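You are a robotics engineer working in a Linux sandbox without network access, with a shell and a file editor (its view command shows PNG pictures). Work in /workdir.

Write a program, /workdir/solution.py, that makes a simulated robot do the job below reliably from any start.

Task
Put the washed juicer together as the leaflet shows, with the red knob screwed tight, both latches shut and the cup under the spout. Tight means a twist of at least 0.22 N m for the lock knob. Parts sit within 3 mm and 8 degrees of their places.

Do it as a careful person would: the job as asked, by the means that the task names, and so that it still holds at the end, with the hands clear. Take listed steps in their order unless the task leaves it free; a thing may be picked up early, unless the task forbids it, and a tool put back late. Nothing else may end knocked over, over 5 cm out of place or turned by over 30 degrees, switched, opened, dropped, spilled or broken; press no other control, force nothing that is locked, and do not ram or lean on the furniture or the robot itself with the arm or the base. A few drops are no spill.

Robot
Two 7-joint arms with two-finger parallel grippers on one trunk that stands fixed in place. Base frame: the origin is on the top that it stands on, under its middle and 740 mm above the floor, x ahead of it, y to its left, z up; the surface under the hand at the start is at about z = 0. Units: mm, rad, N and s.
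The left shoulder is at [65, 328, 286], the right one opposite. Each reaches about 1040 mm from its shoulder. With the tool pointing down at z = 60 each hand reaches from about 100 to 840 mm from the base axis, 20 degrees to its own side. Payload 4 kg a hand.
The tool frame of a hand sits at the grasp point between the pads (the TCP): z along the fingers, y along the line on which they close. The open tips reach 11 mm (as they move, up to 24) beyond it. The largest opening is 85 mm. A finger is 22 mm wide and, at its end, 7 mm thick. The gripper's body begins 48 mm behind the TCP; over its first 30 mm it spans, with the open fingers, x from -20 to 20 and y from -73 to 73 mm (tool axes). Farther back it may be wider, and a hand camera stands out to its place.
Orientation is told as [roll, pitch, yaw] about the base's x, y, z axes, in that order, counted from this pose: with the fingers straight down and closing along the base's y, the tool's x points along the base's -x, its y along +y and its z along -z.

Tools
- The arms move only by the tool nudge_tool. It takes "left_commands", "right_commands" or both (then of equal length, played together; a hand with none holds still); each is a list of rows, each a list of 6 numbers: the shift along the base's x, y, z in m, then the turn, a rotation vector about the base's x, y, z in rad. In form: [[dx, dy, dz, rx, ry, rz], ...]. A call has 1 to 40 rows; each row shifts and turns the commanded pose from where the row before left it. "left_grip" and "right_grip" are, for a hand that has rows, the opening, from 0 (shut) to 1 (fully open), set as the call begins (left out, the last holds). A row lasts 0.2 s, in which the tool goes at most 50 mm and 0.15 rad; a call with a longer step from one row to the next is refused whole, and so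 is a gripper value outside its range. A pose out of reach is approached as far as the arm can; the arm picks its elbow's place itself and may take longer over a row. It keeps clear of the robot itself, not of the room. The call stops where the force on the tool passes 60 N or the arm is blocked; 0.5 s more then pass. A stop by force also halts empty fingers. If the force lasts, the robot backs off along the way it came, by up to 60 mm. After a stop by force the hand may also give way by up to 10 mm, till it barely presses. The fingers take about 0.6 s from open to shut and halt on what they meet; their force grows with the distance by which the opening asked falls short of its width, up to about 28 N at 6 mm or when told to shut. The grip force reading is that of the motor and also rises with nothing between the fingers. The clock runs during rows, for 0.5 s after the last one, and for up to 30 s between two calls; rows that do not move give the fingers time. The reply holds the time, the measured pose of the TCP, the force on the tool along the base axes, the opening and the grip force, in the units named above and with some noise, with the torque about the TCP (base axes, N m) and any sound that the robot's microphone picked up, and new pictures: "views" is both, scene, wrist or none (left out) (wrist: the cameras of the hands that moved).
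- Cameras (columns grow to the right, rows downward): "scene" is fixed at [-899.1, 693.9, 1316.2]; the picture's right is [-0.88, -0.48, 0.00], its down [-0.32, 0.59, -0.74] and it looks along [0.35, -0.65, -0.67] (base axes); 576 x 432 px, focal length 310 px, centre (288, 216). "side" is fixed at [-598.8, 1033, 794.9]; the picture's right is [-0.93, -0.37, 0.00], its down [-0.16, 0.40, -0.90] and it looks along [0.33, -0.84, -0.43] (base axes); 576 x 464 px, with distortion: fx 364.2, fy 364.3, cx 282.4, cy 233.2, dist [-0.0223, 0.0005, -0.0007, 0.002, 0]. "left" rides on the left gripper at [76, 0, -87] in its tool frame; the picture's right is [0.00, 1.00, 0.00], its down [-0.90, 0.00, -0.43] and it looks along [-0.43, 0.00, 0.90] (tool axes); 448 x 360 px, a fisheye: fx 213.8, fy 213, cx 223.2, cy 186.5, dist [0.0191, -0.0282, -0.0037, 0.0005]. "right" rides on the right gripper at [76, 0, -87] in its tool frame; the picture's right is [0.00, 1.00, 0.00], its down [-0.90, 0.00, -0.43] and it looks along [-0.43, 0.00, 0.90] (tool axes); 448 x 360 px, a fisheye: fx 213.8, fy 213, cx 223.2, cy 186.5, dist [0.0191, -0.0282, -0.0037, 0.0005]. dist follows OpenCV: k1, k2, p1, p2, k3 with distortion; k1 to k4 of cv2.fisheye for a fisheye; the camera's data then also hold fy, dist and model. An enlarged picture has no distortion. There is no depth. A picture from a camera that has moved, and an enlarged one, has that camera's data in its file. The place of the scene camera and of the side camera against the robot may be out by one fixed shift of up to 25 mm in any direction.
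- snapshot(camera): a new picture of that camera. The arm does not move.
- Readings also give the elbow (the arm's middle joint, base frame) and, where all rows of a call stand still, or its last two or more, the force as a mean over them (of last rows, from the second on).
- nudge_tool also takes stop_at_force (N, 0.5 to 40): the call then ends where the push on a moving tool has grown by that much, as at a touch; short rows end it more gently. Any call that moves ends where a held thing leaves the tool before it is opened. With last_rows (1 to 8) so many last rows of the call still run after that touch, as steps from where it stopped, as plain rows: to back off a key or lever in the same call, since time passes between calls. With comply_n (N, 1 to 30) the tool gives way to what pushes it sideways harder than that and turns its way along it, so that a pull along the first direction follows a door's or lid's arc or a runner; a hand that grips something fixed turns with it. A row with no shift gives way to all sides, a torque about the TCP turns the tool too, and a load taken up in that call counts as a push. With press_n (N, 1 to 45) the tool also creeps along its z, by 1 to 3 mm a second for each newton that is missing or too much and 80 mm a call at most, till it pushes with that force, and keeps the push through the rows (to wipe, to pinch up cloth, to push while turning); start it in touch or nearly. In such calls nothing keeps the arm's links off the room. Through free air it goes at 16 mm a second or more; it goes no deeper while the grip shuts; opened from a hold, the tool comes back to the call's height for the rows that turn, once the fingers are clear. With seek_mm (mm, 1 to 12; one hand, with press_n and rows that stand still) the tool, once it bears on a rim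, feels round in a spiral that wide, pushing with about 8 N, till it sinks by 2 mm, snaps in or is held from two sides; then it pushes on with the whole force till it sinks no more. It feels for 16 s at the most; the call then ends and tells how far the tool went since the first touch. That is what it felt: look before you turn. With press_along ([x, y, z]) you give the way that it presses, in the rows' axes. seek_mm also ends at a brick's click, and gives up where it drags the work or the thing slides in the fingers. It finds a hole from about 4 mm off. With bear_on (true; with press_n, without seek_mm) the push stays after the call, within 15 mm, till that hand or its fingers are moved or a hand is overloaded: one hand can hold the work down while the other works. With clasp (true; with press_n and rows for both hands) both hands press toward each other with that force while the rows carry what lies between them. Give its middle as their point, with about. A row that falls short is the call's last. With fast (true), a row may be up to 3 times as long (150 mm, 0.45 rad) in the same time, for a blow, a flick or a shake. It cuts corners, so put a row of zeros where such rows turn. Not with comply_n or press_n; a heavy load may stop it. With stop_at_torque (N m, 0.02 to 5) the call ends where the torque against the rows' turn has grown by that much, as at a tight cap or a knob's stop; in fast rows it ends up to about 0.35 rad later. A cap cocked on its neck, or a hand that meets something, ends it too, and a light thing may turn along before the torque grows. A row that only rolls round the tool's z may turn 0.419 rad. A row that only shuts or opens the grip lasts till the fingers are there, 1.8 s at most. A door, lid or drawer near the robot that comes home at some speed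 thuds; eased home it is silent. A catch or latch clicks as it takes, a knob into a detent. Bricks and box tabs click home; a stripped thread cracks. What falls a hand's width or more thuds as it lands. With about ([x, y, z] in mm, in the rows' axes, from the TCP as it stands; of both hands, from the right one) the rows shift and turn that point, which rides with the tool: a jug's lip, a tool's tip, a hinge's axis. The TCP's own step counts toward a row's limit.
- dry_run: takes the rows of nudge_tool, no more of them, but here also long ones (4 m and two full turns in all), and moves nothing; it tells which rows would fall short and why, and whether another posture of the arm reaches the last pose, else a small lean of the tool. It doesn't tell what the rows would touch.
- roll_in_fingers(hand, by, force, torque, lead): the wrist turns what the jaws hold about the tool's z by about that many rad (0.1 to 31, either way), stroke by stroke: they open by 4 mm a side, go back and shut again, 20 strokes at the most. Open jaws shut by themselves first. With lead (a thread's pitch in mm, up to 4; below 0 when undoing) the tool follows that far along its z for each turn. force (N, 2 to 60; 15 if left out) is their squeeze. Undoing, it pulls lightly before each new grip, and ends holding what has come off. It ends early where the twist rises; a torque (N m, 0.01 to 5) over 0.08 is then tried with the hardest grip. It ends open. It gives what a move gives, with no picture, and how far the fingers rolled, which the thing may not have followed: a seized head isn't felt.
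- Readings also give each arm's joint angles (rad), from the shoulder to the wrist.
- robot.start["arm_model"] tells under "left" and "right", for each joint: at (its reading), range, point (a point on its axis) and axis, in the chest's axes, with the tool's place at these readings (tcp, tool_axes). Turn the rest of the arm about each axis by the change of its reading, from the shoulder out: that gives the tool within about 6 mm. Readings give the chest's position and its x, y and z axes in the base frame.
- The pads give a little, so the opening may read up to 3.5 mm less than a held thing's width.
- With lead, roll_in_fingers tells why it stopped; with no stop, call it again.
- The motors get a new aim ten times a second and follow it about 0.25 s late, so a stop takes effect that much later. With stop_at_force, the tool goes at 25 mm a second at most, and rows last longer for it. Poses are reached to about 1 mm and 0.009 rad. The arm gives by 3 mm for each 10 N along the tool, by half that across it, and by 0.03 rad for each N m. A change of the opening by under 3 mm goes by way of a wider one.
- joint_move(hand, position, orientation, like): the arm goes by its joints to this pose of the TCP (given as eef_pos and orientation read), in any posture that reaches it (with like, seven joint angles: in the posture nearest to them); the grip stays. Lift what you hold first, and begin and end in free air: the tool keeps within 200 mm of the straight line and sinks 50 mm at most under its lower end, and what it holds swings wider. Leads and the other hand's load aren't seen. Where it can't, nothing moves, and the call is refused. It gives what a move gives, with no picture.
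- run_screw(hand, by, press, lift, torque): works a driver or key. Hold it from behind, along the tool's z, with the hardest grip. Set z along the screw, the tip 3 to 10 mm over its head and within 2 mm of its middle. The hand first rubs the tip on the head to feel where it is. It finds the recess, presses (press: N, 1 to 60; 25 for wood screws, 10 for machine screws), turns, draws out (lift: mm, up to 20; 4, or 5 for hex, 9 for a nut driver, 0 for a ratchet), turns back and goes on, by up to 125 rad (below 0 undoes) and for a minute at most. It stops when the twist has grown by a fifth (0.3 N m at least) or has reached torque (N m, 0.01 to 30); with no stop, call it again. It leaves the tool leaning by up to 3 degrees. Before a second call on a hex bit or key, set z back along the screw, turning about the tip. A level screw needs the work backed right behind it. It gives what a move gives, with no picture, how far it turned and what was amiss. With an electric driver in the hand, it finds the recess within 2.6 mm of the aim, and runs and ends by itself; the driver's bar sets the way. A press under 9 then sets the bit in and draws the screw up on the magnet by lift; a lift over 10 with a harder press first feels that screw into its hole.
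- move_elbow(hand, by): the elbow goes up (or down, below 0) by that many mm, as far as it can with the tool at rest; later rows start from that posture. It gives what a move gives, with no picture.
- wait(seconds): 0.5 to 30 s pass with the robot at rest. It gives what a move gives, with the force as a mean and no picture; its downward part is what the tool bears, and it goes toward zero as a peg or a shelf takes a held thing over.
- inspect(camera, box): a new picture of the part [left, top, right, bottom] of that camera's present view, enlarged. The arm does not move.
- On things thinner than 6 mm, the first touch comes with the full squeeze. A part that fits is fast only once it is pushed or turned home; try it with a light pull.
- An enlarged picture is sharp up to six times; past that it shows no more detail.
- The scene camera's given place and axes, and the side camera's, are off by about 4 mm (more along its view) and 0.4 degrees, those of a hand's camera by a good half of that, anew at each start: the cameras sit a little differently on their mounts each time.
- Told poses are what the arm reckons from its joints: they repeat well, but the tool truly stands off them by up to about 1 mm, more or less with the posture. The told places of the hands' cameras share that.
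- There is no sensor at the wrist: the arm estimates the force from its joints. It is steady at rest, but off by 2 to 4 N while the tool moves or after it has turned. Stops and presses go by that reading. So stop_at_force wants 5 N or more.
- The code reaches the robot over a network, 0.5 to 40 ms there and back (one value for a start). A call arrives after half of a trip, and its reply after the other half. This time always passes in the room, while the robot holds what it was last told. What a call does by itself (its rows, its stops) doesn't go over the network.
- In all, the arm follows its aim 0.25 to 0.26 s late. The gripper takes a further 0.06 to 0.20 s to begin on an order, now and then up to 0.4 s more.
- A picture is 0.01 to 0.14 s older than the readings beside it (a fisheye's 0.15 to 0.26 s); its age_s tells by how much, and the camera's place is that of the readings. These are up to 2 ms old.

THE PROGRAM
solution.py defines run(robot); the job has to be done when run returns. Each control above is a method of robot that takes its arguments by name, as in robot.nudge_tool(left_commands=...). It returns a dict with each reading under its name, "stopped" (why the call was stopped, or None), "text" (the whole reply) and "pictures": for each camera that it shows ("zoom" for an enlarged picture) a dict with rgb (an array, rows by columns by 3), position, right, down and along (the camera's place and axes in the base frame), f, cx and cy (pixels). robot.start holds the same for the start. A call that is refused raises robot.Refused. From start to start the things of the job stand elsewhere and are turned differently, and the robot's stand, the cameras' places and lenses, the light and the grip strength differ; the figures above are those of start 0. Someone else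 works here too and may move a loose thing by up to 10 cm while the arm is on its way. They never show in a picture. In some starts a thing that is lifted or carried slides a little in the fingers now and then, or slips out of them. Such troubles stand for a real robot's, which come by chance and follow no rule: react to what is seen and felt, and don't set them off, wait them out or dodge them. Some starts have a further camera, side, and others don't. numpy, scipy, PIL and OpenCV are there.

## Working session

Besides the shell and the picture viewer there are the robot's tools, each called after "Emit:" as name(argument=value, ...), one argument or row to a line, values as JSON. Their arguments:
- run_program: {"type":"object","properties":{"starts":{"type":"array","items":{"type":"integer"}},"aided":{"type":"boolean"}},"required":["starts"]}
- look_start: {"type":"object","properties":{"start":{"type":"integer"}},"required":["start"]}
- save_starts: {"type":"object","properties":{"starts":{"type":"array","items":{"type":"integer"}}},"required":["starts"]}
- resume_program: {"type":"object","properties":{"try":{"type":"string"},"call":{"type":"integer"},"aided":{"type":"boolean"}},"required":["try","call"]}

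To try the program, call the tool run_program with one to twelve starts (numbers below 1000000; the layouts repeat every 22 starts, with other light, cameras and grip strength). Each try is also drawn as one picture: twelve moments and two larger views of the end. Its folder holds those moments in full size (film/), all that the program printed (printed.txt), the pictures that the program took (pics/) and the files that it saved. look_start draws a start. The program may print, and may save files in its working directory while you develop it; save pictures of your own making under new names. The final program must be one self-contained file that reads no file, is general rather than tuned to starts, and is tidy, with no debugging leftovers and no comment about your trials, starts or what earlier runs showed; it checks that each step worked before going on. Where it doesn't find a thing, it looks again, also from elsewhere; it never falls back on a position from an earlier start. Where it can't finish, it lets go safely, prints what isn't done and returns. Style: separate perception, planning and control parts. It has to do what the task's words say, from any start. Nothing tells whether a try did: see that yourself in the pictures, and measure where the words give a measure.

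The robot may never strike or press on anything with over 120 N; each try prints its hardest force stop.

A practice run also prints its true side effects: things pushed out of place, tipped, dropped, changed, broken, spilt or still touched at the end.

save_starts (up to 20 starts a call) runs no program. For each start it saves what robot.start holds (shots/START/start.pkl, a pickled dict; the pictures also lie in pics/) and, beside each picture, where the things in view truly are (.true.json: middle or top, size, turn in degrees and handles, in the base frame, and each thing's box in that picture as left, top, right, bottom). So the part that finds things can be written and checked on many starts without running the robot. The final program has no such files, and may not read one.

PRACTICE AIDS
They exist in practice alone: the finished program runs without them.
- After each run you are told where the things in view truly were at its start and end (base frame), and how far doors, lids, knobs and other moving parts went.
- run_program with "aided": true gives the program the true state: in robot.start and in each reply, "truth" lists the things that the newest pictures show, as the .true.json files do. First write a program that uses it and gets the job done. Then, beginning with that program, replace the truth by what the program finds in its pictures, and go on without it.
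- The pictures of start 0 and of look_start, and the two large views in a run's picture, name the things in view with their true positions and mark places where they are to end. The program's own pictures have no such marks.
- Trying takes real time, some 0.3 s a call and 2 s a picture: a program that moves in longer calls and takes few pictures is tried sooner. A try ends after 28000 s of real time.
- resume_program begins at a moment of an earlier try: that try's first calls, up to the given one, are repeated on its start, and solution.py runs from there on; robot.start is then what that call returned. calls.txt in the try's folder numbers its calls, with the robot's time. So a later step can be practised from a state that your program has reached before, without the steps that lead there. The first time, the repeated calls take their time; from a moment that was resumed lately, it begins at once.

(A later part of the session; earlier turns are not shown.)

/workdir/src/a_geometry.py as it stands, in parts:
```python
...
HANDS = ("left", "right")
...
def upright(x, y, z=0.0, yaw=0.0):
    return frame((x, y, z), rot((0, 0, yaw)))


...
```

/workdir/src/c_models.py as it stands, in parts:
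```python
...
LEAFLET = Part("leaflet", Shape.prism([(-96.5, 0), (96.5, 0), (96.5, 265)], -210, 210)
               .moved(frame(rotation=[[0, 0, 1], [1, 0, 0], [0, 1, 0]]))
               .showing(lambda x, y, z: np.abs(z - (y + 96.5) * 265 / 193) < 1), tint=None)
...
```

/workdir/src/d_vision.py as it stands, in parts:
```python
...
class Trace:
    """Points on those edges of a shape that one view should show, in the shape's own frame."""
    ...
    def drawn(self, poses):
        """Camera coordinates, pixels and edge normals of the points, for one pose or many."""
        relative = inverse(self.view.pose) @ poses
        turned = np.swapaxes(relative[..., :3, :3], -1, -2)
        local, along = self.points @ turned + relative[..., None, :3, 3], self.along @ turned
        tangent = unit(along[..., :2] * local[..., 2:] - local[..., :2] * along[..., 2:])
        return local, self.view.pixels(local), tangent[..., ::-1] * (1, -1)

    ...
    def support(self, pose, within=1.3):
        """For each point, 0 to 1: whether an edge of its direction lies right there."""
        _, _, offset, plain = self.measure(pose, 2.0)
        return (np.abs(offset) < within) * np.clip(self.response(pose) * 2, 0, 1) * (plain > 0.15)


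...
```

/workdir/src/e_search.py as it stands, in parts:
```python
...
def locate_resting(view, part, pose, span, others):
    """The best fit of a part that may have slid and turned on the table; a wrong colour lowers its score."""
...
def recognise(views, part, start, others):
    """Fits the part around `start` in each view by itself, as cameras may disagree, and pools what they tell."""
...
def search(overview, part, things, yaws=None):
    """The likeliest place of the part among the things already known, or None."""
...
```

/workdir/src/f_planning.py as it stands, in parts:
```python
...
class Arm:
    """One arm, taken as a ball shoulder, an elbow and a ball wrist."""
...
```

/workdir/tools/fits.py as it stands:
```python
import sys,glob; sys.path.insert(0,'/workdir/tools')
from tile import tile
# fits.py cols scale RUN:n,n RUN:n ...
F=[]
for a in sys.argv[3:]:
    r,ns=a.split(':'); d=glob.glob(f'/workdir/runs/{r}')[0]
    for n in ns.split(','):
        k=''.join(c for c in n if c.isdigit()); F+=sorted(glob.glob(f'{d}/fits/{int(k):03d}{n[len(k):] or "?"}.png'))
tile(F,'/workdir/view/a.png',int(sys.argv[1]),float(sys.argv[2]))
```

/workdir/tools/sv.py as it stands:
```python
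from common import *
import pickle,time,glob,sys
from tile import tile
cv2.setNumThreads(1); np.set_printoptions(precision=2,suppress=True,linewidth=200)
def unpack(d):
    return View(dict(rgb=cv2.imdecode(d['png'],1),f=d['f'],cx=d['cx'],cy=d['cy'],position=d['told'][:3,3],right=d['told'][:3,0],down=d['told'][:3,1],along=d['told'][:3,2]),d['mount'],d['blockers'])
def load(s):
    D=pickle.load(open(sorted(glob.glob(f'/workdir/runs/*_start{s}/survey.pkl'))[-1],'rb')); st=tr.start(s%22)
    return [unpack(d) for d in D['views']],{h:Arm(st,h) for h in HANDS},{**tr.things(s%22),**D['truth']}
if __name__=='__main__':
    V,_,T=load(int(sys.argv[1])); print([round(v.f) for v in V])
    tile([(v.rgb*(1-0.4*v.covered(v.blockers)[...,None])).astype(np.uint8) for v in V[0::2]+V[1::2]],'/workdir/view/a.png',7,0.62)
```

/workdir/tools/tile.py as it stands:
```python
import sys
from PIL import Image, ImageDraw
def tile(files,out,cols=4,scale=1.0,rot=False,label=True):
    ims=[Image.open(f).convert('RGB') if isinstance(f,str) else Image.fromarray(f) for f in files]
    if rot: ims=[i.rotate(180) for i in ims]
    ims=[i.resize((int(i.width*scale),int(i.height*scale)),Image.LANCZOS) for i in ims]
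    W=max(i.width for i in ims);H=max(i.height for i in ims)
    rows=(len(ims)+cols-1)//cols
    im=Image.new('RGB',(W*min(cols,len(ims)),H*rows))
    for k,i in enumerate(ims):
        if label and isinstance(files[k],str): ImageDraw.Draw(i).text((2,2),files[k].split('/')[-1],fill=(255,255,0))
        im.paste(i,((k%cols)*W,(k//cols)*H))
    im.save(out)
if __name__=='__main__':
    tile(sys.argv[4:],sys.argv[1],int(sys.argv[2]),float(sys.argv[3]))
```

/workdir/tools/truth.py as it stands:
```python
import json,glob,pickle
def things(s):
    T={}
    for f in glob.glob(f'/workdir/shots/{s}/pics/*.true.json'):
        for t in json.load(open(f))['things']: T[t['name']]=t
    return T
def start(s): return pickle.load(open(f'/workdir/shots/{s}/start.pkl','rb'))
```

```bash
cd /workdir && grep -v "^      \." runs/014_start19/log.txt | cut -c1-200 | grep -v "revisit\|assembly\|mate\|aim" | head -90; cat tools/common.py tools/s3.py
```

```text
[46 t39 c6] found motor unit #0 at[ 382.15 -307.11    0.  ] s0.84 n1031 err[ 3.13 -1.48  0.  ] yaw0.5 tilt0.0/0 age0
[46 t39 c8] found bowl #0 at[ 416.86 -579.27    0.  ] s0.86 n1045 err[ 4.3  -2.29 -0.5 ] yaw0.4 tilt0.0/0 age0
[46 t39 c15] leaflet #0 at[648.45 500.1    0.  ] s0.85 n336 
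[46 t39 c15] leaflet #0 at[ 655.29 -446.9     0.  ] s0.91 n327 
[46 t39 c17] leaflet #0 at[  302.4  -1020.15     0.  ] s0.89 n264 
[46 t39 c19] found feed dish #0 at[ 342.82 -106.17    0.  ] s0.73 n554 err[ 1.82 -0.17  0.  ] yaw0.0 tilt0.0/0 age0
[46 t39 c20] found basket #0 at[ 582.27 -137.08    0.  ] s0.79 n506 err[1.27 0.92 0.  ] yaw8.3 tilt0.0/0 age0
[46 t39 c21] found cover #0 at[487.17 131.06   0.  ] s0.70 n722 err[-1.58  0.56  0.  ] yaw-0.5 tilt0.0/0 age0
[46 t39 c24] found pulp drawer #0 at[ 160.07 -630.95    0.  ] s0.73 n487 err[ 1.92 -2.43 -0.  ] yaw0.1 tilt0.0/0 age0
[46 t39 c24] found seal collar #0 at[  79.12 -111.68    0.  ] s0.82 n217 err[ 1.12 -0.68 -0.5 ] yaw0.0 tilt0.0/0 age0
[46 t39 c24] found cup #0 at[ 128.8 -455.9    0. ] s0.83 n322 err[ 0.8 -2.9  0. ] yaw0.0 tilt0.0/0 age0
[46 t39 c26] found pusher #0 at[164.8   20.87   0.  ] s0.72 n392 err[ 0.8  -1.13  0.  ] yaw0.0 tilt0.0/0 age0
[46 t39 c27] found lock knob #0 at[ 520.07 -423.29    0.  ] s0.66 n133 err[ 5.07 -2.29  0.  ] yaw0.0 tilt0.0/0 age0
[46 t39 c28] found coupling #0 at[ 123.92 -215.46    0.  ] s0.71 n218 err[ 0.92 -0.46 -0.  ] yaw-1.3 tilt0.0/0 age0
[46 t39 c31] found spout tip #0 at[ 67.28 113.43   0.  ] s0.66 n73 err[ 0.28 -1.57 -0.5 ] yaw0.3 tilt0.0/0 age0
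[46 t39 c35] plan pulp drawer Pick(hand='right', grasp=np.int64(14), opening=26.5, lift=array([ 0.,  0., 95.])) [ 0.5   0.   -0.87] 2.500 [[-69.68   6.72 100.  ]  [-69.68   6.72   2.5 ]] 18.500 True
[61 t84 c37] calibrated right motor unit #1 at[ 378.78 -304.86    0.07] s0.88 n0 err[-0.17  0.7   0.09] yaw0.5 tilt0.1/0 age0 [2.11 0.05 6.17] [-0.04  0.05 -0.05]
[65 t91 c37] sight pulp drawer #2 at[ 158.4  -626.78   -1.15] s0.71 n673 err[ 0.36  1.61 -1.14] yaw0.0 tilt0.2/0 age0
[68 t92 c37] sight pulp drawer #3 at[ 158.26 -625.82   -1.57] s0.74 n693 err[ 0.29  2.51 -1.57] yaw0.0 tilt0.4/0 age0
[71 t97 c37] shut 2.800 2.500
[73 t99 c38] load pulp drawer #4 at[ 158.88 -625.43   94.52] s0.82 n532 err[-1.02  1.91 -0.49] yaw-0.0 tilt0.4/0 age0 slid [ 0.27 -0.53 -1.19] [-0.15 -0.4   0.04] 2.800
[76 t105 c38] load pulp drawer #5 at[ 200.83 -290.6   106.37] s0.73 n526 err[ 0.03 -0.82  2.39] yaw-0.2 tilt0.9/1 age0 slid [ 2.02 -0.08 -0.  ] [-0.08 -1.64  0.  ] 2.800
[80 t107 c40] load pulp drawer #7 at[ 197.26 -290.28  108.55] s0.71 n530 err[-0.57 -1.05  0.54] yaw0.3 tilt1.4/1 age0 slid [3.59 0.12 1.57] [-0.06 -2.52 -0.12] 2.800
[88 t120 c41] in pulp drawer #8 at[ 266.83 -296.84   10.93] s0.00 n0 err[ 0.14 -0.52  0.02] yaw0.3 tilt0.4/0 age0 [-0.07 -1.17  1.85] [-6.   1.  -1.1]  
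[89 t122 c41] pressed pulp drawer #8 at[ 266.62 -297.44   10.8 ] s0.00 n0 err[ 0.11 -1.04 -0.06] yaw0.2 tilt0.6/0 age0 [ 0.13 -1.57  1.85] [-10.2   4.6  -0.3]  
[94 t126 c42] check pulp drawer #10 at[ 263.93 -297.29   10.76] s0.71 n786 err[-1.51  1.11  1.18] yaw-1.2 tilt2.6/0 age0 [ 1.41 -2.36  0.59] 1.412 0.046
[94 t126 c42] plan cup Pick(hand='right', grasp=np.int64(52), opening=82, lift=array([ 31.78, -55.05,  70.6 ])) [-0.33  0.58 -0.74] 58 [[  0.    0.4 110. ]] 74 True
[97 t133 c43] sight cup #11 at[ 128.63 -451.76    0.33] s0.78 n455 err[0.64 1.25 0.33] yaw0.0 tilt0.0/0 age0
[100 t135 c43] sight cup #12 at[ 128.93 -451.65    0.62] s0.83 n525 err[0.89 1.4  0.62] yaw0.0 tilt0.1/0 age0
[102 t138 c43] shut 55.900 58
[104 t140 c43] load cup #13 at[ 161.16 -505.2    71.55] s0.86 n506 err[-0.07  1.66  0.54] yaw0.0 tilt0.4/0 age0 slid [-0.77 -0.69  0.81] [-0.1  -0.   -0.24] 55.900
[107 t144 c44] load cup #14 at[ 368.5 -413.1  118.9] s0.79 n509 err[ 0.48  2.04 -0.1 ] yaw0.0 tilt0.2/0 age0 slid [-1.04 -0.81  0.95] [-0.34 -0.04 -0.48] 55.900
[114 t151 c45] in cup #15 at[ 368.58 -411.61    8.53] s0.00 n0 err[0.63 2.38 0.53] yaw0.0 tilt0.1/0 age0 [ 0.01 -0.43  0.09] [ 1.2 -0.7  1.2]  
[119 t155 c47] check cup #17 at[ 367.89 -411.75    8.1 ] s0.78 n734 err[-1.02  2.17  0.1 ] yaw0.0 tilt0.2/0 age0 [ 0.32 -1.18 -0.18] 1.332 0.003
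[119 t155 c48] plan bowl Pick(hand='right', grasp=np.int64(9), opening=27, lift=array([ 0.,  0., 95.])) [ 0.  0. -1.] 3 [[ 0.08 -0.03 65.  ]] 19 True
[123 t159 c48] sight bowl #18 at[ 413.37 -576.97   -0.12] s0.86 n711 err[ 0.91 -0.05 -0.48] yaw0.5 tilt0.2/0 age0
[126 t161 c49] sight bowl #19 at[ 414.94 -575.74   -0.31] s0.91 n669 err[ 2.38  1.23 -0.8 ] yaw0.5 tilt0.1/0 age0
[129 t166 c49] shut 3.700 3
[131 t168 c49] load bowl #20 at[ 414.95 -575.26   94.97] s0.91 n735 err[ 0.83  1.19 -0.05] yaw0.4 tilt0.7/1 age0 slid [ 0.3  -0.32 -0.34] [-0.33  0.12 -1.01] 3.700
[134 t172 c50] load bowl #21 at[ 378.58 -303.82  160.33] s0.92 n730 err[ 0.    0.92 -0.36] yaw0.6 tilt0.4/0 age0 slid [ 0.07  0.01 -0.64] [-0.37  0.01 -0.96] 3.700
[141 t180 c51] in bowl #22 at[ 378.94 -304.63   95.17] s0.00 n0 err[ 0.39  1.19 -0.41] yaw0.6 tilt0.2/0 age0 [ 0.09  0.25 -0.01] [-0.4  2.2  4. ]  
[142 t181 c51] pressed bowl #22 at[ 378.94 -304.63   95.17] s0.00 n0 err[ 0.39  1.19 -0.41] yaw0.6 tilt0.2/0 age0 [ 0.09  0.25 -0.01] [-1.1  1.8 11. ]  
[147 t186 c53] check bowl #24 at[ 378.64 -304.98   94.7 ] s0.88 n1548 err[ 0.27  0.9  -0.51] yaw-0.4 tilt0.4/0 age0 [-0.55 -0.39 -0.21] 0.511 0.007
[147 t186 c53] plan spout tip Pick(hand='right', grasp=np.int64(11), opening=49, lift=array([ 0.,  0., 95.])) [ 0.17  0.   -0.98] 25 [[ -2.96 -30.83  60.02]  [ -3.02 -30.85   0.02]] 41 True
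[151 t195 c55] sight spout tip #26 at[ 66.17 114.9    1.22] s0.57 n260 err[-0.79 -0.11  0.72] yaw0.2 tilt0.2/0 age0
[154 t197 c55] sight spout tip #28 at[ 65.78 114.97   0.74] s0.56 n334 err[-1.19 -0.04  0.24] yaw0.3 tilt0.1/0 age0
[159 t204 c55] shut 25.300 25
[161 t205 c56] load spout tip #31 at[ 65.54 115.6   97.06] s0.93 n258 err[-0.49  0.59  0.56] yaw-0.0 tilt0.2/0 age0 slid [ 0.54  0.79 -0.64] [-0.12 -0.02 -0.66] 25.300
[165 t216 c57] load spout tip #34 at[ 367.39 -435.85  163.77] s0.65 n218 err[-0.25 -0.4   2.16] yaw-1.2 tilt7.7/0 age0 slid [ 3.9   0.8  -1.39] [ 2.04 -7.4   0.99] 25.300
[169 t221 c60] load spout tip #38 at[ 366.59 -438.14  162.93] s0.66 n221 err[ 0.47 -0.36  3.43] yaw-0.9 tilt1.1/8 age0 slid [ 4.56  0.56 -1.57] [ 2.49 -8.54  1.29] 25.300
[177 t230 c62] in spout tip #39 at[ 367.32 -431.25  102.79] s0.00 n0 err[ 0.3  -0.27  3.29] yaw-1.4 tilt0.1/9 age0 [ -2.3  -25.82   0.14] [-0.5 -1.1 -2.6] stopped in row 6 (right hand): the force on t
[178 t232 c62] pressed spout tip #39 at[ 366.99 -431.12  102.81] s0.00 n0 err[-0.02 -0.06  3.31] yaw-0.7 tilt0.3/9 age0 [ -2.6  -25.52   0.14] [ -1.1 -14.8   1.9]  
[180 t234 c63] load spout tip #42 at[ 367.6  -430.55  162.15] s0.67 n219 err[ 0.66 -0.34  2.64] yaw-1.4 tilt1.0/9 age0 slid [ 3.84  0.57 -1.46] [ 2.47 -7.17  1.49] 24.800
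[184 t239 c66] load spout tip #44 at[ 365.44 -436.41  160.31] s0.95 n201 err[1.01 1.12 0.7 ] yaw-0.4 tilt7.5/7 age0 slid [ 0.04 -0.19 -0.58] [0.49 0.12 0.2 ] 24.800
[188 t242 c68] load spout tip #46 at[ 366.08 -435.94  163.22] s0.98 n212 err[1.06 1.09 0.72] yaw-0.4 tilt0.2/0 age0 slid [ 0.31 -0.34 -0.54] [0.37 0.05 0.02] 24.800
[196 t253 c70] in spout tip #47 at[ 370.32 -405.3   102.72] s0.00 n0 err[0.28 0.67 1.22] yaw-0.4 tilt0.2/0 age0 [0.73 1.76 0.1 ] [ 0.2 -0.9  4.7]  
[197 t254 c70] pressed spout tip #47 at[ 369.93 -405.3   102.72] s0.00 n0 err[-0.11  0.76  1.22] yaw-0.6 tilt0.3/0 age0 [0.33 1.96 0.1 ] [ -0.6 -12.6   5. ]  
[202 t258 c71] check spout tip #49 at[ 368.86 -405.28  102.49] s0.97 n363 err[0.39 0.74 0.98] yaw-0.6 tilt2.4/1 age0 [-0.38 -0.15 -0.28] 0.654 0.042
[202 t258 c72] plan seal collar Pick(hand='left', grasp=np.int64(73), opening=72, lift=array([ 0.,  0., 95.])) [-0.15  0.09 -0.98] 56 [[ 0.08  0.07 62.  ]] 72 True
[219 t280 c74] calibrated left feed dish #50 at[ 341.35 -105.34   -0.05] s0.99 n0 err[ 0.34  0.64 -0.05] yaw0.0 tilt0.1/0 age0 [-0.54  2.9  -1.93] [ 0.23 -0.02  0.22]
[223 t289 c74] sight seal collar #51 at[  78.36 -110.62    0.08] s0.92 n561 err[ 0.38  0.38 -0.42] yaw0.0 tilt0.2/0 age0
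[226 t290 c75] sight seal collar #52 at[  78.4  -109.72   -0.21] s0.94 n608 err[ 0.43  1.27 -0.71] yaw0.0 tilt0.3/0 age0
[230 t296 c75] shut 55.900 56
[232 t298 c75] load seal collar #53 at[  79.74 -110.71   95.73] s0.98 n562 err[0.68 0.32 0.23] yaw0.0 tilt0.5/1 age0 slid [-0.58  0.64 -1.18] [-0.08 -0.12 -0.27] 55.900
[235 t304 c75] load seal collar #54 at[ 380.08 -303.71  160.34] s0.96 n552 err[0.03 1.38 0.83] yaw0.0 tilt0.8/0 age0 slid [-1.3  -0.48 -1.53] [-0.    0.53 -0.22] 55.900
[242 t311 c77] in seal collar #55 at[ 378.77 -305.48   98.45] s0.00 n0 err[-0.24  0.53 -0.05] yaw0.0 tilt0.1/0 age0 [ 0.14 -0.68  0.95] [0.9 2.7 4.7]  
[243 t312 c77] pressed seal collar #55 at[ 378.98 -305.73   98.45] s0.00 n0 err[-0.03  1.3  -0.05] yaw0.0 tilt0.2/0 age0 [ 0.34 -0.88  0.95] [ 1.2  4.7 12.3]  
[248 t316 c78] check seal collar #57 at[ 379.1  -305.86   98.66] s0.88 n692 err[0.11 1.16 0.16] yaw0.0 tilt0.2/0 age0 [-0.53  0.29  0.51] 0.774 0.003
[248 t316 c78] plan coupling Pick(hand='left', grasp=np.int64(39), opening=40.2, lift=array([ 0.,  0., 95.])) [-0.3  -0.17 -0.94] 24.200 [[ 0.03  0.04 45.  ]] 40.200 True
[251 t320 c78] sight coupling #58 at[ 122.14 -215.49   -1.8 ] s0.86 n538 err[-0.83 -0.48 -1.8 ] yaw0.3 tilt0.2/0 age0
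[254 t322 c79] sight coupling #59 at[ 123.32 -213.9    -0.74] s0.80 n665 err[ 0.35  1.12 -0.74] yaw0.4 tilt0.2/0 age0
[258 t327 c79] shut 23.900 24.200
[260 t329 c79] load coupling #60 at[ 123.61 -213.67   94.71] s0.83 n457 err[ 0.65  1.35 -0.29] yaw0.3 tilt0.3/0 age0 slid [-0.41  0.26 -0.44] [0.04 0.35 0.21] 23.900
[263 t333 c79] load coupling #61 at[ 380.38 -305.05  159.17] s0.76 n437 err[-0.67  1.94 -0.83] yaw-0.2 tilt0.3/0 age0 slid [-0.45 -0.45 -0.21] [0.16 0.25 0.14] 23.900
[269 t340 c81] in coupling #62 at[ 378.95 -304.45  113.76] s0.00 n0 err[-0.04  1.51 -0.24] yaw0.2 tilt0.3/0 age0 [ 0.72  0.12 -0.25] [ 0.  -0.6 -0.5]  
[270 t342 c81] pressed coupling #62 at[ 379.06 -304.51  113.57] s0.00 n0 err[ 0.04  1.49 -0.43] yaw0.2 tilt0.1/0 age0 [ 0.72  0.22 -0.45] [-3.6  5.9 12.3]  
[275 t346 c82] check coupling #64 at[ 378.95 -304.97  112.94] s0.84 n721 err[-0.07  1.06 -1.06] yaw0.2 tilt0.3/0 age0 [ 0.68 -0.26 -1.12] 1.349 0.005
[275 t346 c84] plan basket Pick(hand='left', grasp=np.int64(190), opening=28, lift=array([ 0.,  0., 95.])) [ 0.14 -0.53 -0.83] 4 [[ 0.03  0.05 42.  ]] 20 True
[279 t352 c85] sight basket #65 at[ 581.85 -137.16   -1.19] s0.90 n606 err[ 0.88  0.93 -1.19] yaw0.4 tilt0.3/0 age0
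[282 t353 c85] sight basket #66 at[ 581.61 -136.93   -1.13] s0.92 n566 err[ 0.66  1.13 -1.13] yaw0.4 tilt0.2/0 age0
[285 t358 c85] shut 6.000 4
[287 t360 c86] load basket #67 at[ 582.58 -136.02   96.55] s0.90 n549 err[ 1.12  0.79 -0.47] yaw0.2 tilt2.8/3 age0 slid [-0.7   1.06 -0.21] [ 2.15  0.79 -1.17] 6.000
[290 t363 c86] load basket #68 at[ 378.27 -306.08  159.1 ] s0.92 n548 err[1.36 0.86 0.1 ] yaw0.1 tilt0.3/0 age0 slid [-0.6   1.6  -0.37] [ 2.03  0.75 -1.23] 6.000
[297 t369 c87] in basket #69 at[ 379.36 -304.71  118.28] s0.00 n0 err[1.36 1.25 0.28] yaw0.1 tilt0.1/0 age0 [ 0.27  0.25 -0.78] [-2.6 -1.3 -0.3]  
[302 t373 c88] check basket #71 at[ 379.15 -305.17  117.06] s0.90 n911 err[ 0.25  0.84 -0.94] yaw-0.2 tilt0.3/0 age0 [-0.03  0.16 -1.42] 1.426 0.006
[302 t373 c89] plan lock knob Pick(hand='right', grasp=np.int64(135), opening=52, lift=array([ 0.,  0., 95.])) [ 0.  0. -1.] 28 [[ 0.04 -0.01 42.  ]] 44 True
[307 t387 c89] sight lock knob #72 at[ 514.45 -419.7    -0.77] s0.87 n417 err[-0.54  1.3  -0.77] yaw0.0 tilt0.1/0 age0
[310 t388 c89] sight lock knob #73 at[ 514.34 -419.36   -0.63] s0.75 n540 err[-0.65  1.64 -0.63] yaw0.0 tilt0.0/0 age0
[312 t392 c89] shut 27.100 28
[314 t394 c89] load lock knob #74 at[ 513.47 -418.77   94.97] s0.71 n424 err[-1.42  1.31 -1.03] yaw0.0 tilt0.7/0 age0 slid [-0.6  -0.28 -0.18] [ 0.07 -0.65 -0.17] 27.100
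import sys; sys.path[:0]=['/workdir/src','/workdir/tools']
from f_planning import *
import truth as tr
NAMES={'juicer motor unit':(MOTOR,(-28,36.5)),'juice bowl':(BOWL,(-18,40)),'pulp drawer':(DRAWER,(0,13)),'tasting cup':(CUP,(0,0)),'lock knob':(KNOB,(0,0)),'drive coupling':(COUPLING,(0,0)),'mesh basket':(BASKET,(0,0)),'food pusher':(PUSHER,(0,0)),'seal collar':(COLLAR,(0,0)),'feed dish':(DISH,(0,0)),'spout tip':(TIP,(0,0)),'juicer cover':(COVER,(0,40))}
def tpose(t,off=(0,0)): return upright(*t['centre'][:2],t['foot_top_z'][0] if 'foot_top_z' in t else 0,math.radians(t['yaw']))@shift(*off)
def fill(sc,T):
    for n,t in T.items():
        if n in NAMES: sc.put(NAMES[n][0],tpose(t,NAMES[n][1]))
        elif 'leaflet' in n: sc.things[n]=(LEAFLET.shape,tpose(t)); sc.wall=t['centre'][0]+100
    M=sc.pose(MOTOR)
    if 'juicer leaflet' not in sc.things:
        sc.things['juicer leaflet']=(LEAFLET.shape,upright(M[0,3]+270,M[1,3]-210,0,-math.pi/2)); sc.wall=max(M[0,3]+370,700)
    for s in(1,-1): sc.put_latch(s,LATCH_OPEN)
    sc.mark_out_table(); sc.busy='right'
def scene_of(s):
    st=tr.start(s); sc=Scene({h:Arm(st,h) for h in HANDS}); fill(sc,tr.things(s))
    sc.idle={h:sc.rest_balls(h) for h in HANDS}; return sc
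from sv import *
import resource,e_search
TN={p.name:(n,o) for n,(p,o) in NAMES.items()}
LOG=[]; _r=e_search.recognise
def rec(*a):
    f=_r(*a); LOG.append(f); return f
e_search.recognise=rec; e_search.SURE=2
ims=[]
for s in eval(sys.argv[1]):
    V,arms,T=load(s); sc=Scene(arms); t0=time.time(); out=[]
    def over(): return Overview(V,(-120,-1150),(780,950),np.concatenate([sh.solid(p) for sh,p in sc.things.values()]))
    for group in ((MOTOR,BOWL,DISH,BASKET),(LEAFLET,),(COVER,DRAWER,COLLAR,KNOB,PUSHER),(CUP,COUPLING,TIP)):
        O=None; O=over()
        for p in group:
            LOG.clear()
            if p is LEAFLET:
                for k in range(2): sc.things[f'leaflet {k}']=(p.shape,search(O,p,sc.things.values(),np.radians(np.arange(-110,-69,1.5))).pose)
                continue
            B=search(O,p,sc.things.values()); n,off=TN[p.name]; tp=tpose(T[n],off); F=LOG
            d=[np.linalg.norm(f.pose[:2,3]-tp[:2,3]) for f in F]; good=[f.score for f,x in zip(F,d) if x<12]; bad=[f.score for f,x in zip(F,d) if x>=12]
            y=math.degrees(wrap(yaw_of(B.pose)-yaw_of(tp),p.period)) if p.period and B else 0
            out.append(f"{p.name.split()[-1][:4]} {max(good+[0])*100:.0f}/{max(bad+[0])*100:.0f}"+(f' r{np.argmin(d)}' if np.argmin(d)>3 else '')+(f' y{y:.0f}' if abs(y)>4 else ''))
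            if B: sc.put(p,B.pose)
            if p is MOTOR:
                for sd in(1,-1): sc.put_latch(sd,LATCH_OPEN)
    O=None; O=over(); K=[footprint(*t) for t in sc.things.values()]; C=O.clutter(K)
    im=cv2.cvtColor(np.uint8(np.clip(np.hypot(*O.level(1))*150,0,255)),cv2.COLOR_GRAY2RGB)
    for c in ((C[:,:2]-O.low)/CELL).astype(int): im[c[0]:c[0]+2,c[1]:c[1]+2]=(255,0,0)
    for k in K: cv2.polylines(im,[((k-O.low)/CELL).astype(np.int32)[...,::-1].copy()],True,(0,255,0))
    cv2.imwrite(f'/tmp/cl{s}.png',im[...,::-1])
    print(s,'|'.join(out),round(time.time()-t0),resource.getrusage(0).ru_maxrss>>10,flush=True)
```

```bash
cd /workdir && cat > tools/sc.py <<'EOF'
from sv import *
def load_scan(f):
    D=pickle.load(open(f,'rb')); s=int(f.split('start')[-1].split('/')[0].split('_')[0]); st=tr.start(s%22)
    return [unpack(d) for d in D['views']],{h:Arm(st,h) for h in HANDS},{**tr.things(s%22),**D['truth']},D
def overlay(v,shape,pose,others=None,im=None):
    im=v.rgb.copy() if im is None else im; t=Trace(v,shape,pose,others)
    if len(t):
        for p,s in zip(t.drawn(pose)[1],t.support(pose)): cv2.circle(im,(int(round(p[0])),int(round(p[1]))),1 if len(sys.argv)>9 else 0,(0,255,255) if s>.5 else (255,0,255),-1)
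    return im
EOF
cat > /tmp/t1.py <<'EOF'
import sys; sys.path.insert(0,'/workdir/tools')
from sc import *
ims=[]
for f,xy in (('014_start0/scan0047.pkl',(325.13,479.56)),('014_start14/scan0047.pkl',(327.89,-340.94))):
    V,arms,T,D=load_scan('/workdir/runs/'+f)
    best=None
    for yaw in np.radians(np.arange(-114,-65,3)):
        r=recognise(V,LEAFLET,upright(*xy,0,yaw),None)
        if best is None or r.score>best.score: best=r
    print(best)
    for v in V:
        r=locate_resting(v,LEAFLET,best.pose,9,None)
        if r.points>30: print(round(r.score,2),r.points); ims.append(overlay(v,LEAFLET.shape,r.pose))
tile(ims[:12],'/workdir/view/a.png',6,0.6)
EOF
export OMP_NUM_THREADS=1 OPENBLAS_NUM_THREADS=1; python3 /tmp/t1.py; grep -n -B3 -A8 "restoring posture" runs/014_start0/log.txt | head -40 | cut -c1-420
```

```text
Finding(pose=array([[ -0.01,   1.  ,   0.  , 324.73],
       [ -1.  ,  -0.01,   0.  , 478.92],
       [  0.  ,   0.  ,   1.  ,   0.  ],
       [  0.  ,   0.  ,   0.  ,   1.  ]]), score=np.float64(0.8425419225068934), points=737)
0.53 122
0.9 339
0.23 148
0.53 131
0.25 65
0.2 48
Finding(pose=array([[   0.  ,    1.  ,    0.  ,  328.18],
       [  -1.  ,    0.  ,    0.  , -341.58],
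       [   0.  ,    0.  ,    1.  ,    0.  ],
       [   0.  ,    0.  ,    0.  ,    1.  ]]), score=np.float64(0.7521522925750024), points=469)
0.36 109
0.74 744
0.41 133
0.84 177
0.36 83
0.68 77
618-      . 454 t574.6 inspect {'camera': 'right', 'box': [180, 165, 264, 250]}  
619-[454 t575 c112] load lock knob #79 at[ 534.42 -159.78   88.11] s0.70 n362 err[-2.44 -1.73 -0.89] yaw0.0 tilt0.8/0 age0 slid [-0.69  0.51  0.52] [ 0.08 -0.75 -0.19] 27.900
620-      . 455 t574.6 dry_run {'right_commands': '5rows sum[-55.55, 204.11, -18.1, 0.01, -0.01, 1.57]'}  {'right hand would fall short': 'row 1, 2, 3, 4, 5 (row 1: joint 1 at its end (1 is at the shoulder); short by 6.0 mm and 0.035 rad; another posture of the arm reaches the last pose)'}
621:[455 t575 c112] restoring posture
622-      . 456 t574.6 dry_run {'right_commands': '5rows sum[-55.55, 204.11, -18.1, 0.01, -0.01, 1.57]'}  {'right hand would fall short': 'row 1, 2, 3, 4, 5 (row 1: joint 1 at its end (1 is at the shoulder); short by 6.0 mm and 0.035 rad; another posture of the arm reaches the last pose)'}
623-[456 t575 c112] NO WAY; swinging
624-      . 457 t576.7 nudge_tool {'right_commands': '9rows sum[0.0, 0.0, 222.4, 0.0, 0.0, 0.0]'} p[ 533.4 -161.5  260.3] F[0.1 0.4 0.4] T[-0.18 -0.06 -0.08] w27.9 q[ 3.06 -1.06  1.75  0.95  0.93  2.05 -0.38] {'right hand out of reach, approached as far as the arm can': 'row 6 (row 6: joint 1, 6 at its end (1 is at the shoulder); short by 10.0 mm and 0.0 rad)', "right joints allow a turn about the tool's z of": [2.61
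625-      . 458 joint_move {'hand': 'right', 'position': [479.35, 45.11, 340.0], 'orientation': [0.0, -0.34, -1.05], 'like': [0.9, 0.72, -0.0, 0.75, 0.32, 1.79, 1.24]} REFUSED it found no way there; nothing moved
626-[458 t577 c112] MISHAP the right hand finds no way
627-      . 459 t576.7 dry_run {'right_commands': '5rows sum[-52.75, 206.39, -160.8, -0.0, -0.0, -1.57]'}  {'right hand would fall short': 'row 2 (row 2: joint 1, 6 at its end (1 is at the shoulder); short by 56.0 mm and 0.332 rad; another posture of the arm reaches the last pose)'}
628:[459 t577 c112] restoring posture
629-      . 460 t576.7 dry_run {'right_commands': '5rows sum[-52.75, 206.39, -160.8, -0.0, -0.0, -1.57]'}  {'right hand would fall short': 'row 2 (row 2: joint 1, 6 at its end (1 is at the shoulder); short by 56.0 mm and 0.332 rad; another posture of the arm reaches the last pose)'}
630-[460 t577 c112] NO WAY; swinging
631-      . 461 t577.9 nudge_tool {'right_commands': '4rows sum[0.0, 0.0, 79.7, 0.0, 0.0, 0.0]'} p[ 532.4 -162.5  272.6] F[-0.3  0.7  0.2] T[-0.17 -0.07  0.  ] w27.9 q[ 3.06 -1.03  1.78  0.93  0.9   2.05 -0.36] {'right hand out of reach, approached as far as the arm can': 'row 2 (row 2: joint 1, 6 at its end (1 is at the shoulder); short by 27.0 mm and 0.0 rad)', "right joints allow a turn about the tool's z of": [2.
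632-      . 462 joint_move {'hand': 'right', 'position': [480.65, 44.89, 340.0], 'orientation': [0.0, -0.34, 2.09], 'like': [0.55, 0.6, -0.0, 0.97, -0.34, 1.56, -1.59]} REFUSED it found no way there; nothing moved
633-[462 t578 c112] MISHAP the right hand finds no way
634-      . 463 t577.9 dry_run {'right_commands': '5rows sum[-51.75, 207.39, -173.1, -0.0, 0.0, -1.57]'}  {'every row is in reach': ''}
635-      . 464 t579.4 nudge_tool {'right_commands': '16rows sum[-51.75, 207.39, -173.1, -0.0, 0.0, -1.57]'} p[ 528.5 -122.5  237.7] F[ 0.  -0.6 -0.6] T[ 0.1   0.15 -0.06] w27.9 q[ 3.07 -1.19  1.53  0.96  1.02  2.06 -0.81] {'right hand out of reach, approached as far as the arm can': 'row 4 (row 4: joint 1, 6 at its end (1 is at the shoulder); short by 10.0 mm and 0.052 rad)', "right joints allow a turn about the too
636-      . 465 t582.6 nudge_tool {'right_commands': '13rows sum[-47.85, 167.39, -138.2, -0.01, 0.0, -1.26]'} p[480.9  43.9 100.1] F[-0.5 -0.5  0. ] T[-0.06 -0.16 -0.1 ] w27.9 q[ 3.06 -1.28  1.7   1.45  1.03  1.25 -2.34] {"right joints allow a turn about the tool's z of": [0.698, -5.411]}
--
644-      . 472 t590.1 inspect {'camera': 'right', 'box': [189, 113, 257, 181]}  
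645-[472 t590 c113] sight lock knob #83 at[479.84  42.87   0.23] s0.72 n474 err[-1.15  0.9   0.23] yaw0.0 tilt0.1/0 age0
646-      . 473 t590.1 dry_run {'right_commands': '4rows sum[-100.7, -47.2, 300.6, -0.33, -0.09, -0.51]'}  {'right hand would fall short': 'row 2, 3, 4 (row 2: joint 1 at its end (1 is at the shoulder); short by 71.0 mm and 0.14 rad; another posture of the arm reaches the last pose)'}
647:[473 t590 c113] restoring posture
648-      . 474 t590.1 dry_run {'right_commands': '4rows sum[-100.7, -47.2, 300.6, -0.33, -0.09, -0.51]'}  {'right hand would fall short': 'row 2, 3, 4 (row 2: joint 1 at its end (1 is at the shoulder); short by 71.0 mm and 0.14 rad; another posture of the arm reaches the last pose)'}
649-[474 t590 c113] NO WAY; swinging
650-      . 475 t591.6 nudge_tool {'right_commands': '10rows sum[0.0, 0.0, 240.6, 0.0, 0.0, 0.0]', 'right_grip': 1.0} p[482.4  44.  148.6] F[ 1.1  0.4 -0.1] T[-0.11  0.16  0.06] w85.1 q[ 3.06 -1.26  1.58  1.4   1.02  1.36 -2.37] {'right hand out of reach, approached as far as the arm can': 'row 3 (row 3: joint 1 at its end (1 is at the shoulder); short by 18.0 mm and 0.0 rad)', "right joints allow a turn about the to
651-      . 476 t598.0 joint_move {'hand': 'right', 'position': [380.0, -2.5, 400.0], 'orientation': [0.0, 0.0, 1.57], 'like': [0.8, 0.35, -0.0, 1.13, -0.0, 1.66, -2.37]} p[380.4  -2.4 400.4] F[ 0.5 -1.1  0.5] T[ 0.14 -0.09  0.02] w85.1 q[ 0.8   0.35  0.01  1.13 -0.01  1.66 -2.36] {}
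652-      . 477 t598.8 nudge_tool {'right_commands': '1rows sum[-0.4, -0.1, -0.4, -0.0, -0.0, -0.0]'} p[379.5  -2.9 399.3] F[ 0.4 -0.9  0.2] T[ 0.36 -0.09  0.19] w85.1 q[ 0.8   0.35  0.01  1.14 -0.01  1.66 -2.36] {"right joints allow a turn about the tool's z of": [0.698, -6.109]}
653-      . 478 t599.5 nudge_tool {'right_commands': '1rows sum[0.0, 0.0, 0.0, 0.0, 0.0, 0.0]'} p[379.5  -2.9 399.3] F[ 0.5 -0.9  0.4] T[ 0.32 -0.08  0.2 ] w85.1 q[ 0.8   0.35  0.01  1.14 -0.01  1.66 -2.36] {"right joints allow a turn about the tool's z of": [0.698, -6.109]}
654-      . 479 t599.5 inspect {'camera': 'right', 'box': [213, 46, 373, 206]}  
655-      . 480 t599.5 inspect {'camera': 'right', 'box': [76, 45, 237, 206]}  
```

View /workdir/view/a.png

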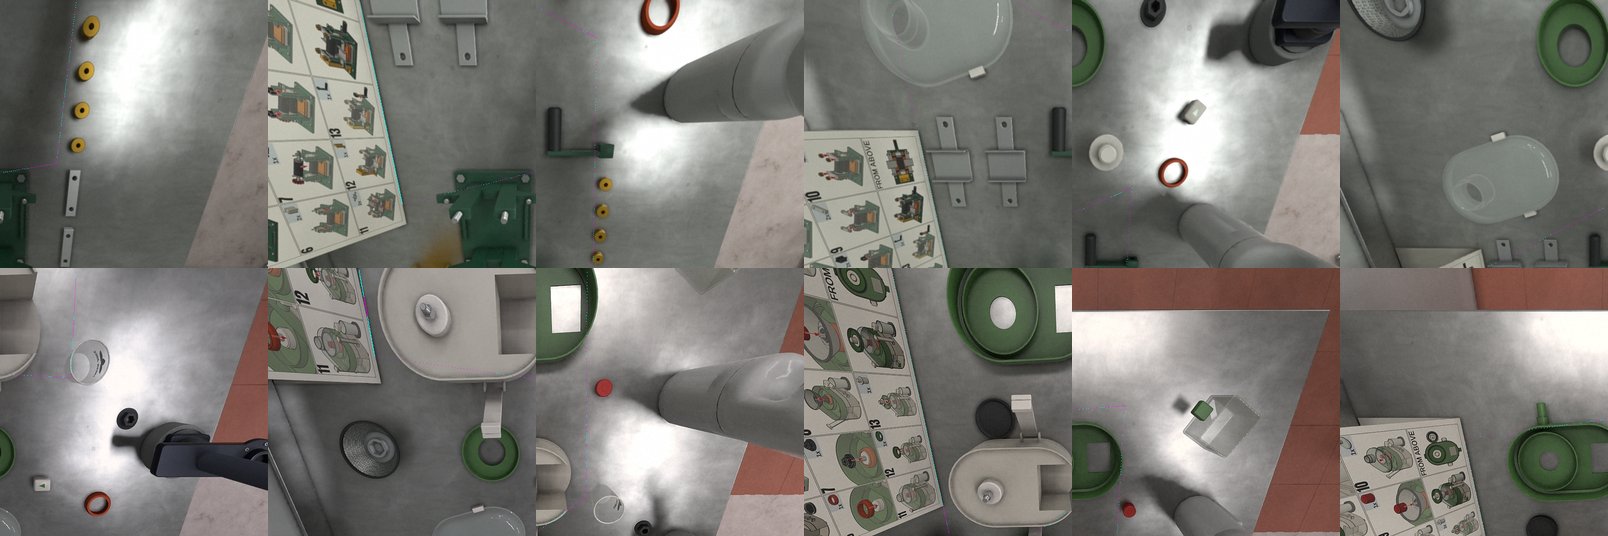

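```bash
cd /workdir && cat > tools/q.py <<'EOF'
import sys,re
# q.py run hand from to
f=f'/workdir/runs/{sys.argv[1]}/log.txt'; h=sys.argv[2]; a,b=int(sys.argv[3]),int(sys.argv[4]); last=None
for l in open(f):
    m=re.match(r'\s+\. (\d+) t\S+ (\w+) (.*) p\[(.*?)\].* q\[(.*?)\]',l)
    if m and a<=int(m[1])<=b and h in m[3][:25]:
        q=[float(x) for x in m[5].split()]
        if last is None or max(abs(x-y) for x,y in zip(q,last))>0.25: print(m[1],m[2][:5],re.sub(r'\s+',' ',m[4]),q); last=q
EOF
python3 tools/q.py 014_start0 right 1 480; python3 - <<'EOF'
import re,glob
for f in sorted(glob.glob('/workdir/runs/014*/log.txt')):
    for h in('left','right'):
        Q=[[float(x) for x in m[1].split()] for l in open(f) if h in l[:70] for m in [re.search(r' q\[(.*?)\]',l)] if m]
        print(f[-20:],h,len(Q),'q3>0.5:',sum(abs(q[2])>0.5 for q in Q),'q3>1',sum(abs(q[2])>1 for q in Q))
EOF
```

```text
4 nudge  197. -549.1 377.5 [-0.71, -0.14, 0.26, 1.76, 0.03, 1.52, -1.12]
5 nudge  167.1 -652.6 381.9 [-0.87, 0.06, 0.41, 1.57, -0.02, 1.53, -1.53]
29 nudge  310. -259.6 400.2 [-0.24, -0.13, -0.42, 1.67, -0.06, 1.59, -1.75]
34 nudge  310.3 -500.7 399.9 [-0.55, -0.03, 0.05, 1.59, 0.01, 1.58, -0.97]
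39 nudge  310.1 -739.8 399.9 [-0.92, 0.41, 0.2, 1.04, -0.08, 1.7, -0.49]
44 nudge  310.2 -900.6 399.9 [-1.02, 0.65, 0.24, 0.66, -0.06, 1.63, -0.38]
49 nudge  380.6 -157.9 240.1 [0.17, 0.23, -0.39, 1.84, 0.1, 1.08, -2.17]
54 nudge  380.2 -156.8 238.8 [-0.13, 0.3, -0.79, 1.83, 0.24, 1.1, -0.22]
59 nudge  380.1 -155.6 239.3 [-0.42, 0.56, -1.36, 1.83, 0.58, 1.24, 1.5]
64 nudge  83. -525.4 173.6 [-2.02, 0.34, -1.01, 2.21, 0.42, 1.13, 0.02]
69 nudge  52.4 -505.2 83.3 [-1.88, 0.54, -0.79, 2.42, 0.72, 0.82, -0.24]
72 nudge  77.1 -524.9 173.2 [-2.03, 0.33, -0.99, 2.22, 0.42, 1.13, 0.06]
75 nudge  185.3 -160.2 193.9 [-0.97, -0.59, -1.59, 2.13, -0.33, 1.21, 1.18]
81 nudge  185.4 -158.1 94.8 [-1.22, -0.74, -1.91, 2.26, -0.54, 0.93, 1.28]
92 nudge  167. -652.7 380.  [-2.2, 0.17, -1.11, 1.54, 0.15, 1.53, -1.74]
136 nudge  417.8 -445.9 126.1 [-0.99, 0.96, -1.33, 1.83, 0.94, 1.39, -0.42]
146 nudge  342. -152.6 190.1 [-0.21, 0.89, -1.58, 1.92, 0.89, 1.52, -0.04]
162 nudge  166.5 -652.7 378.7 [-2.33, 0.3, -1.41, 1.54, 0.29, 1.56, -1.9]
202 nudge  310.4 -260.5 400.  [-2.33, 0.14, -2.62, 1.67, 0.07, 1.58, -1.87]
207 nudge  310.7 -499. 399.3 [-2.58, 0.01, -1.95, 1.57, 0.02, 1.57, -0.94]
212 nudge  309.3 -740.1 399.9 [-1.53, 0.61, -1.11, 1.01, 0.55, 1.8, -0.93]
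217 nudge  309.7 -899.7 399.5 [-1.38, 0.77, -0.97, 0.65, 0.81, 1.74, -0.7]
222 nudge  167.3 -652.9 379.9 [-2.1, 0.14, -0.97, 1.54, 0.11, 1.52, -1.7]
262 nudge  309.4 -261.1 399.5 [-1.6, -0.59, -0.94, 1.66, -0.49, 1.83, -0.95]
267 nudge  310.6 -498.7 400.4 [-2.27, -0.16, -1.42, 1.56, -0.15, 1.61, -0.72]
272 nudge  309.7 -740.2 399.4 [-1.27, 0.45, -0.45, 1.03, 0.19, 1.7, -0.68]
277 nudge  310.2 -900.2 400.1 [-1.22, 0.67, -0.33, 0.65, 0.34, 1.65, -0.54]
282 nudge 124.4 120.2 122.1 [0.8, 0.84, -1.07, 1.73, 0.82, 1.09, 0.47]
296 nudge 480.9 59.2 96.6 [0.36, 0.97, -0.8, 1.29, 0.7, 1.17, 0.36]
305 nudge 479.7 60.6 122.5 [0.51, 0.84, -0.46, 1.28, 0.38, 1.1, -1.0]
318 nudge  399.2 -286.8 190.4 [-0.66, 0.44, -1.07, 1.98, 0.47, 1.01, 0.92]
334 nudge 138.2 222.5 118.6 [1.22, 0.8, -0.21, 1.31, -0.02, 1.08, -1.36]
345 nudge  398.5 -156.6 183.4 [0.37, 0.39, 0.02, 1.82, -0.17, 1.05, -0.78]
361 nudge 204.7 -18.1 125.5 [0.84, 0.51, -0.5, 1.95, 0.37, 0.94, 0.14]
368 nudge 206.4 -20.7 30.  [0.93, 0.7, -0.38, 2.04, 0.53, 0.67, -0.0]
374 nudge 290.1 139.7 399.4 [1.19, 0.53, 0.18, 0.85, -0.09, 1.77, -2.63]
379 nudge  289.9 -111.1 400.6 [0.98, 0.0, 0.23, 1.56, 0.0, 1.58, -2.33]
384 nudge  168. -652.9 380.8 [0.77, -0.6, 1.26, 1.58, 0.58, 1.74, -2.28]
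443 nudge  535.9 -156.1 116.8 [3.01, -1.29, 1.72, 1.16, 1.09, 1.86, -0.5]
461 nudge  532.4 -162.5 272.6 [3.06, -1.03, 1.78, 0.93, 0.9, 2.05, -0.36]
464 nudge  528.5 -122.5 237.7 [3.07, -1.19, 1.53, 0.96, 1.02, 2.06, -0.81]
465 nudge 480.9 43.9 100.1 [3.06, -1.28, 1.7, 1.45, 1.03, 1.25, -2.34]
476 joint 380.4 -2.4 400.4 [0.8, 0.35, 0.01, 1.13, -0.01, 1.66, -2.36]
s/014_start0/log.txt left 94 q3>0.5: 73 q3>1 49
s/014_start0/log.txt right 352 q3>0.5: 104 q3>1 62
/014_start14/log.txt left 10 q3>0.5: 3 q3>1 0
/014_start14/log.txt right 60 q3>0.5: 2 q3>1 0
/014_start19/log.txt left 62 q3>0.5: 9 q3>1 5
/014_start19/log.txt right 369 q3>0.5: 139 q3>1 14
/014_start21/log.txt left 55 q3>0.5: 36 q3>1 25
/014_start21/log.txt right 65 q3>0.5: 52 q3>1 14
```

```bash
cd /workdir && python3 tools/fits.py 6 0.6 014_start19:31,32,33,34,38,44 014_start19:26,28 014_start0:34,36,79,86
```

```text
(no output)
```

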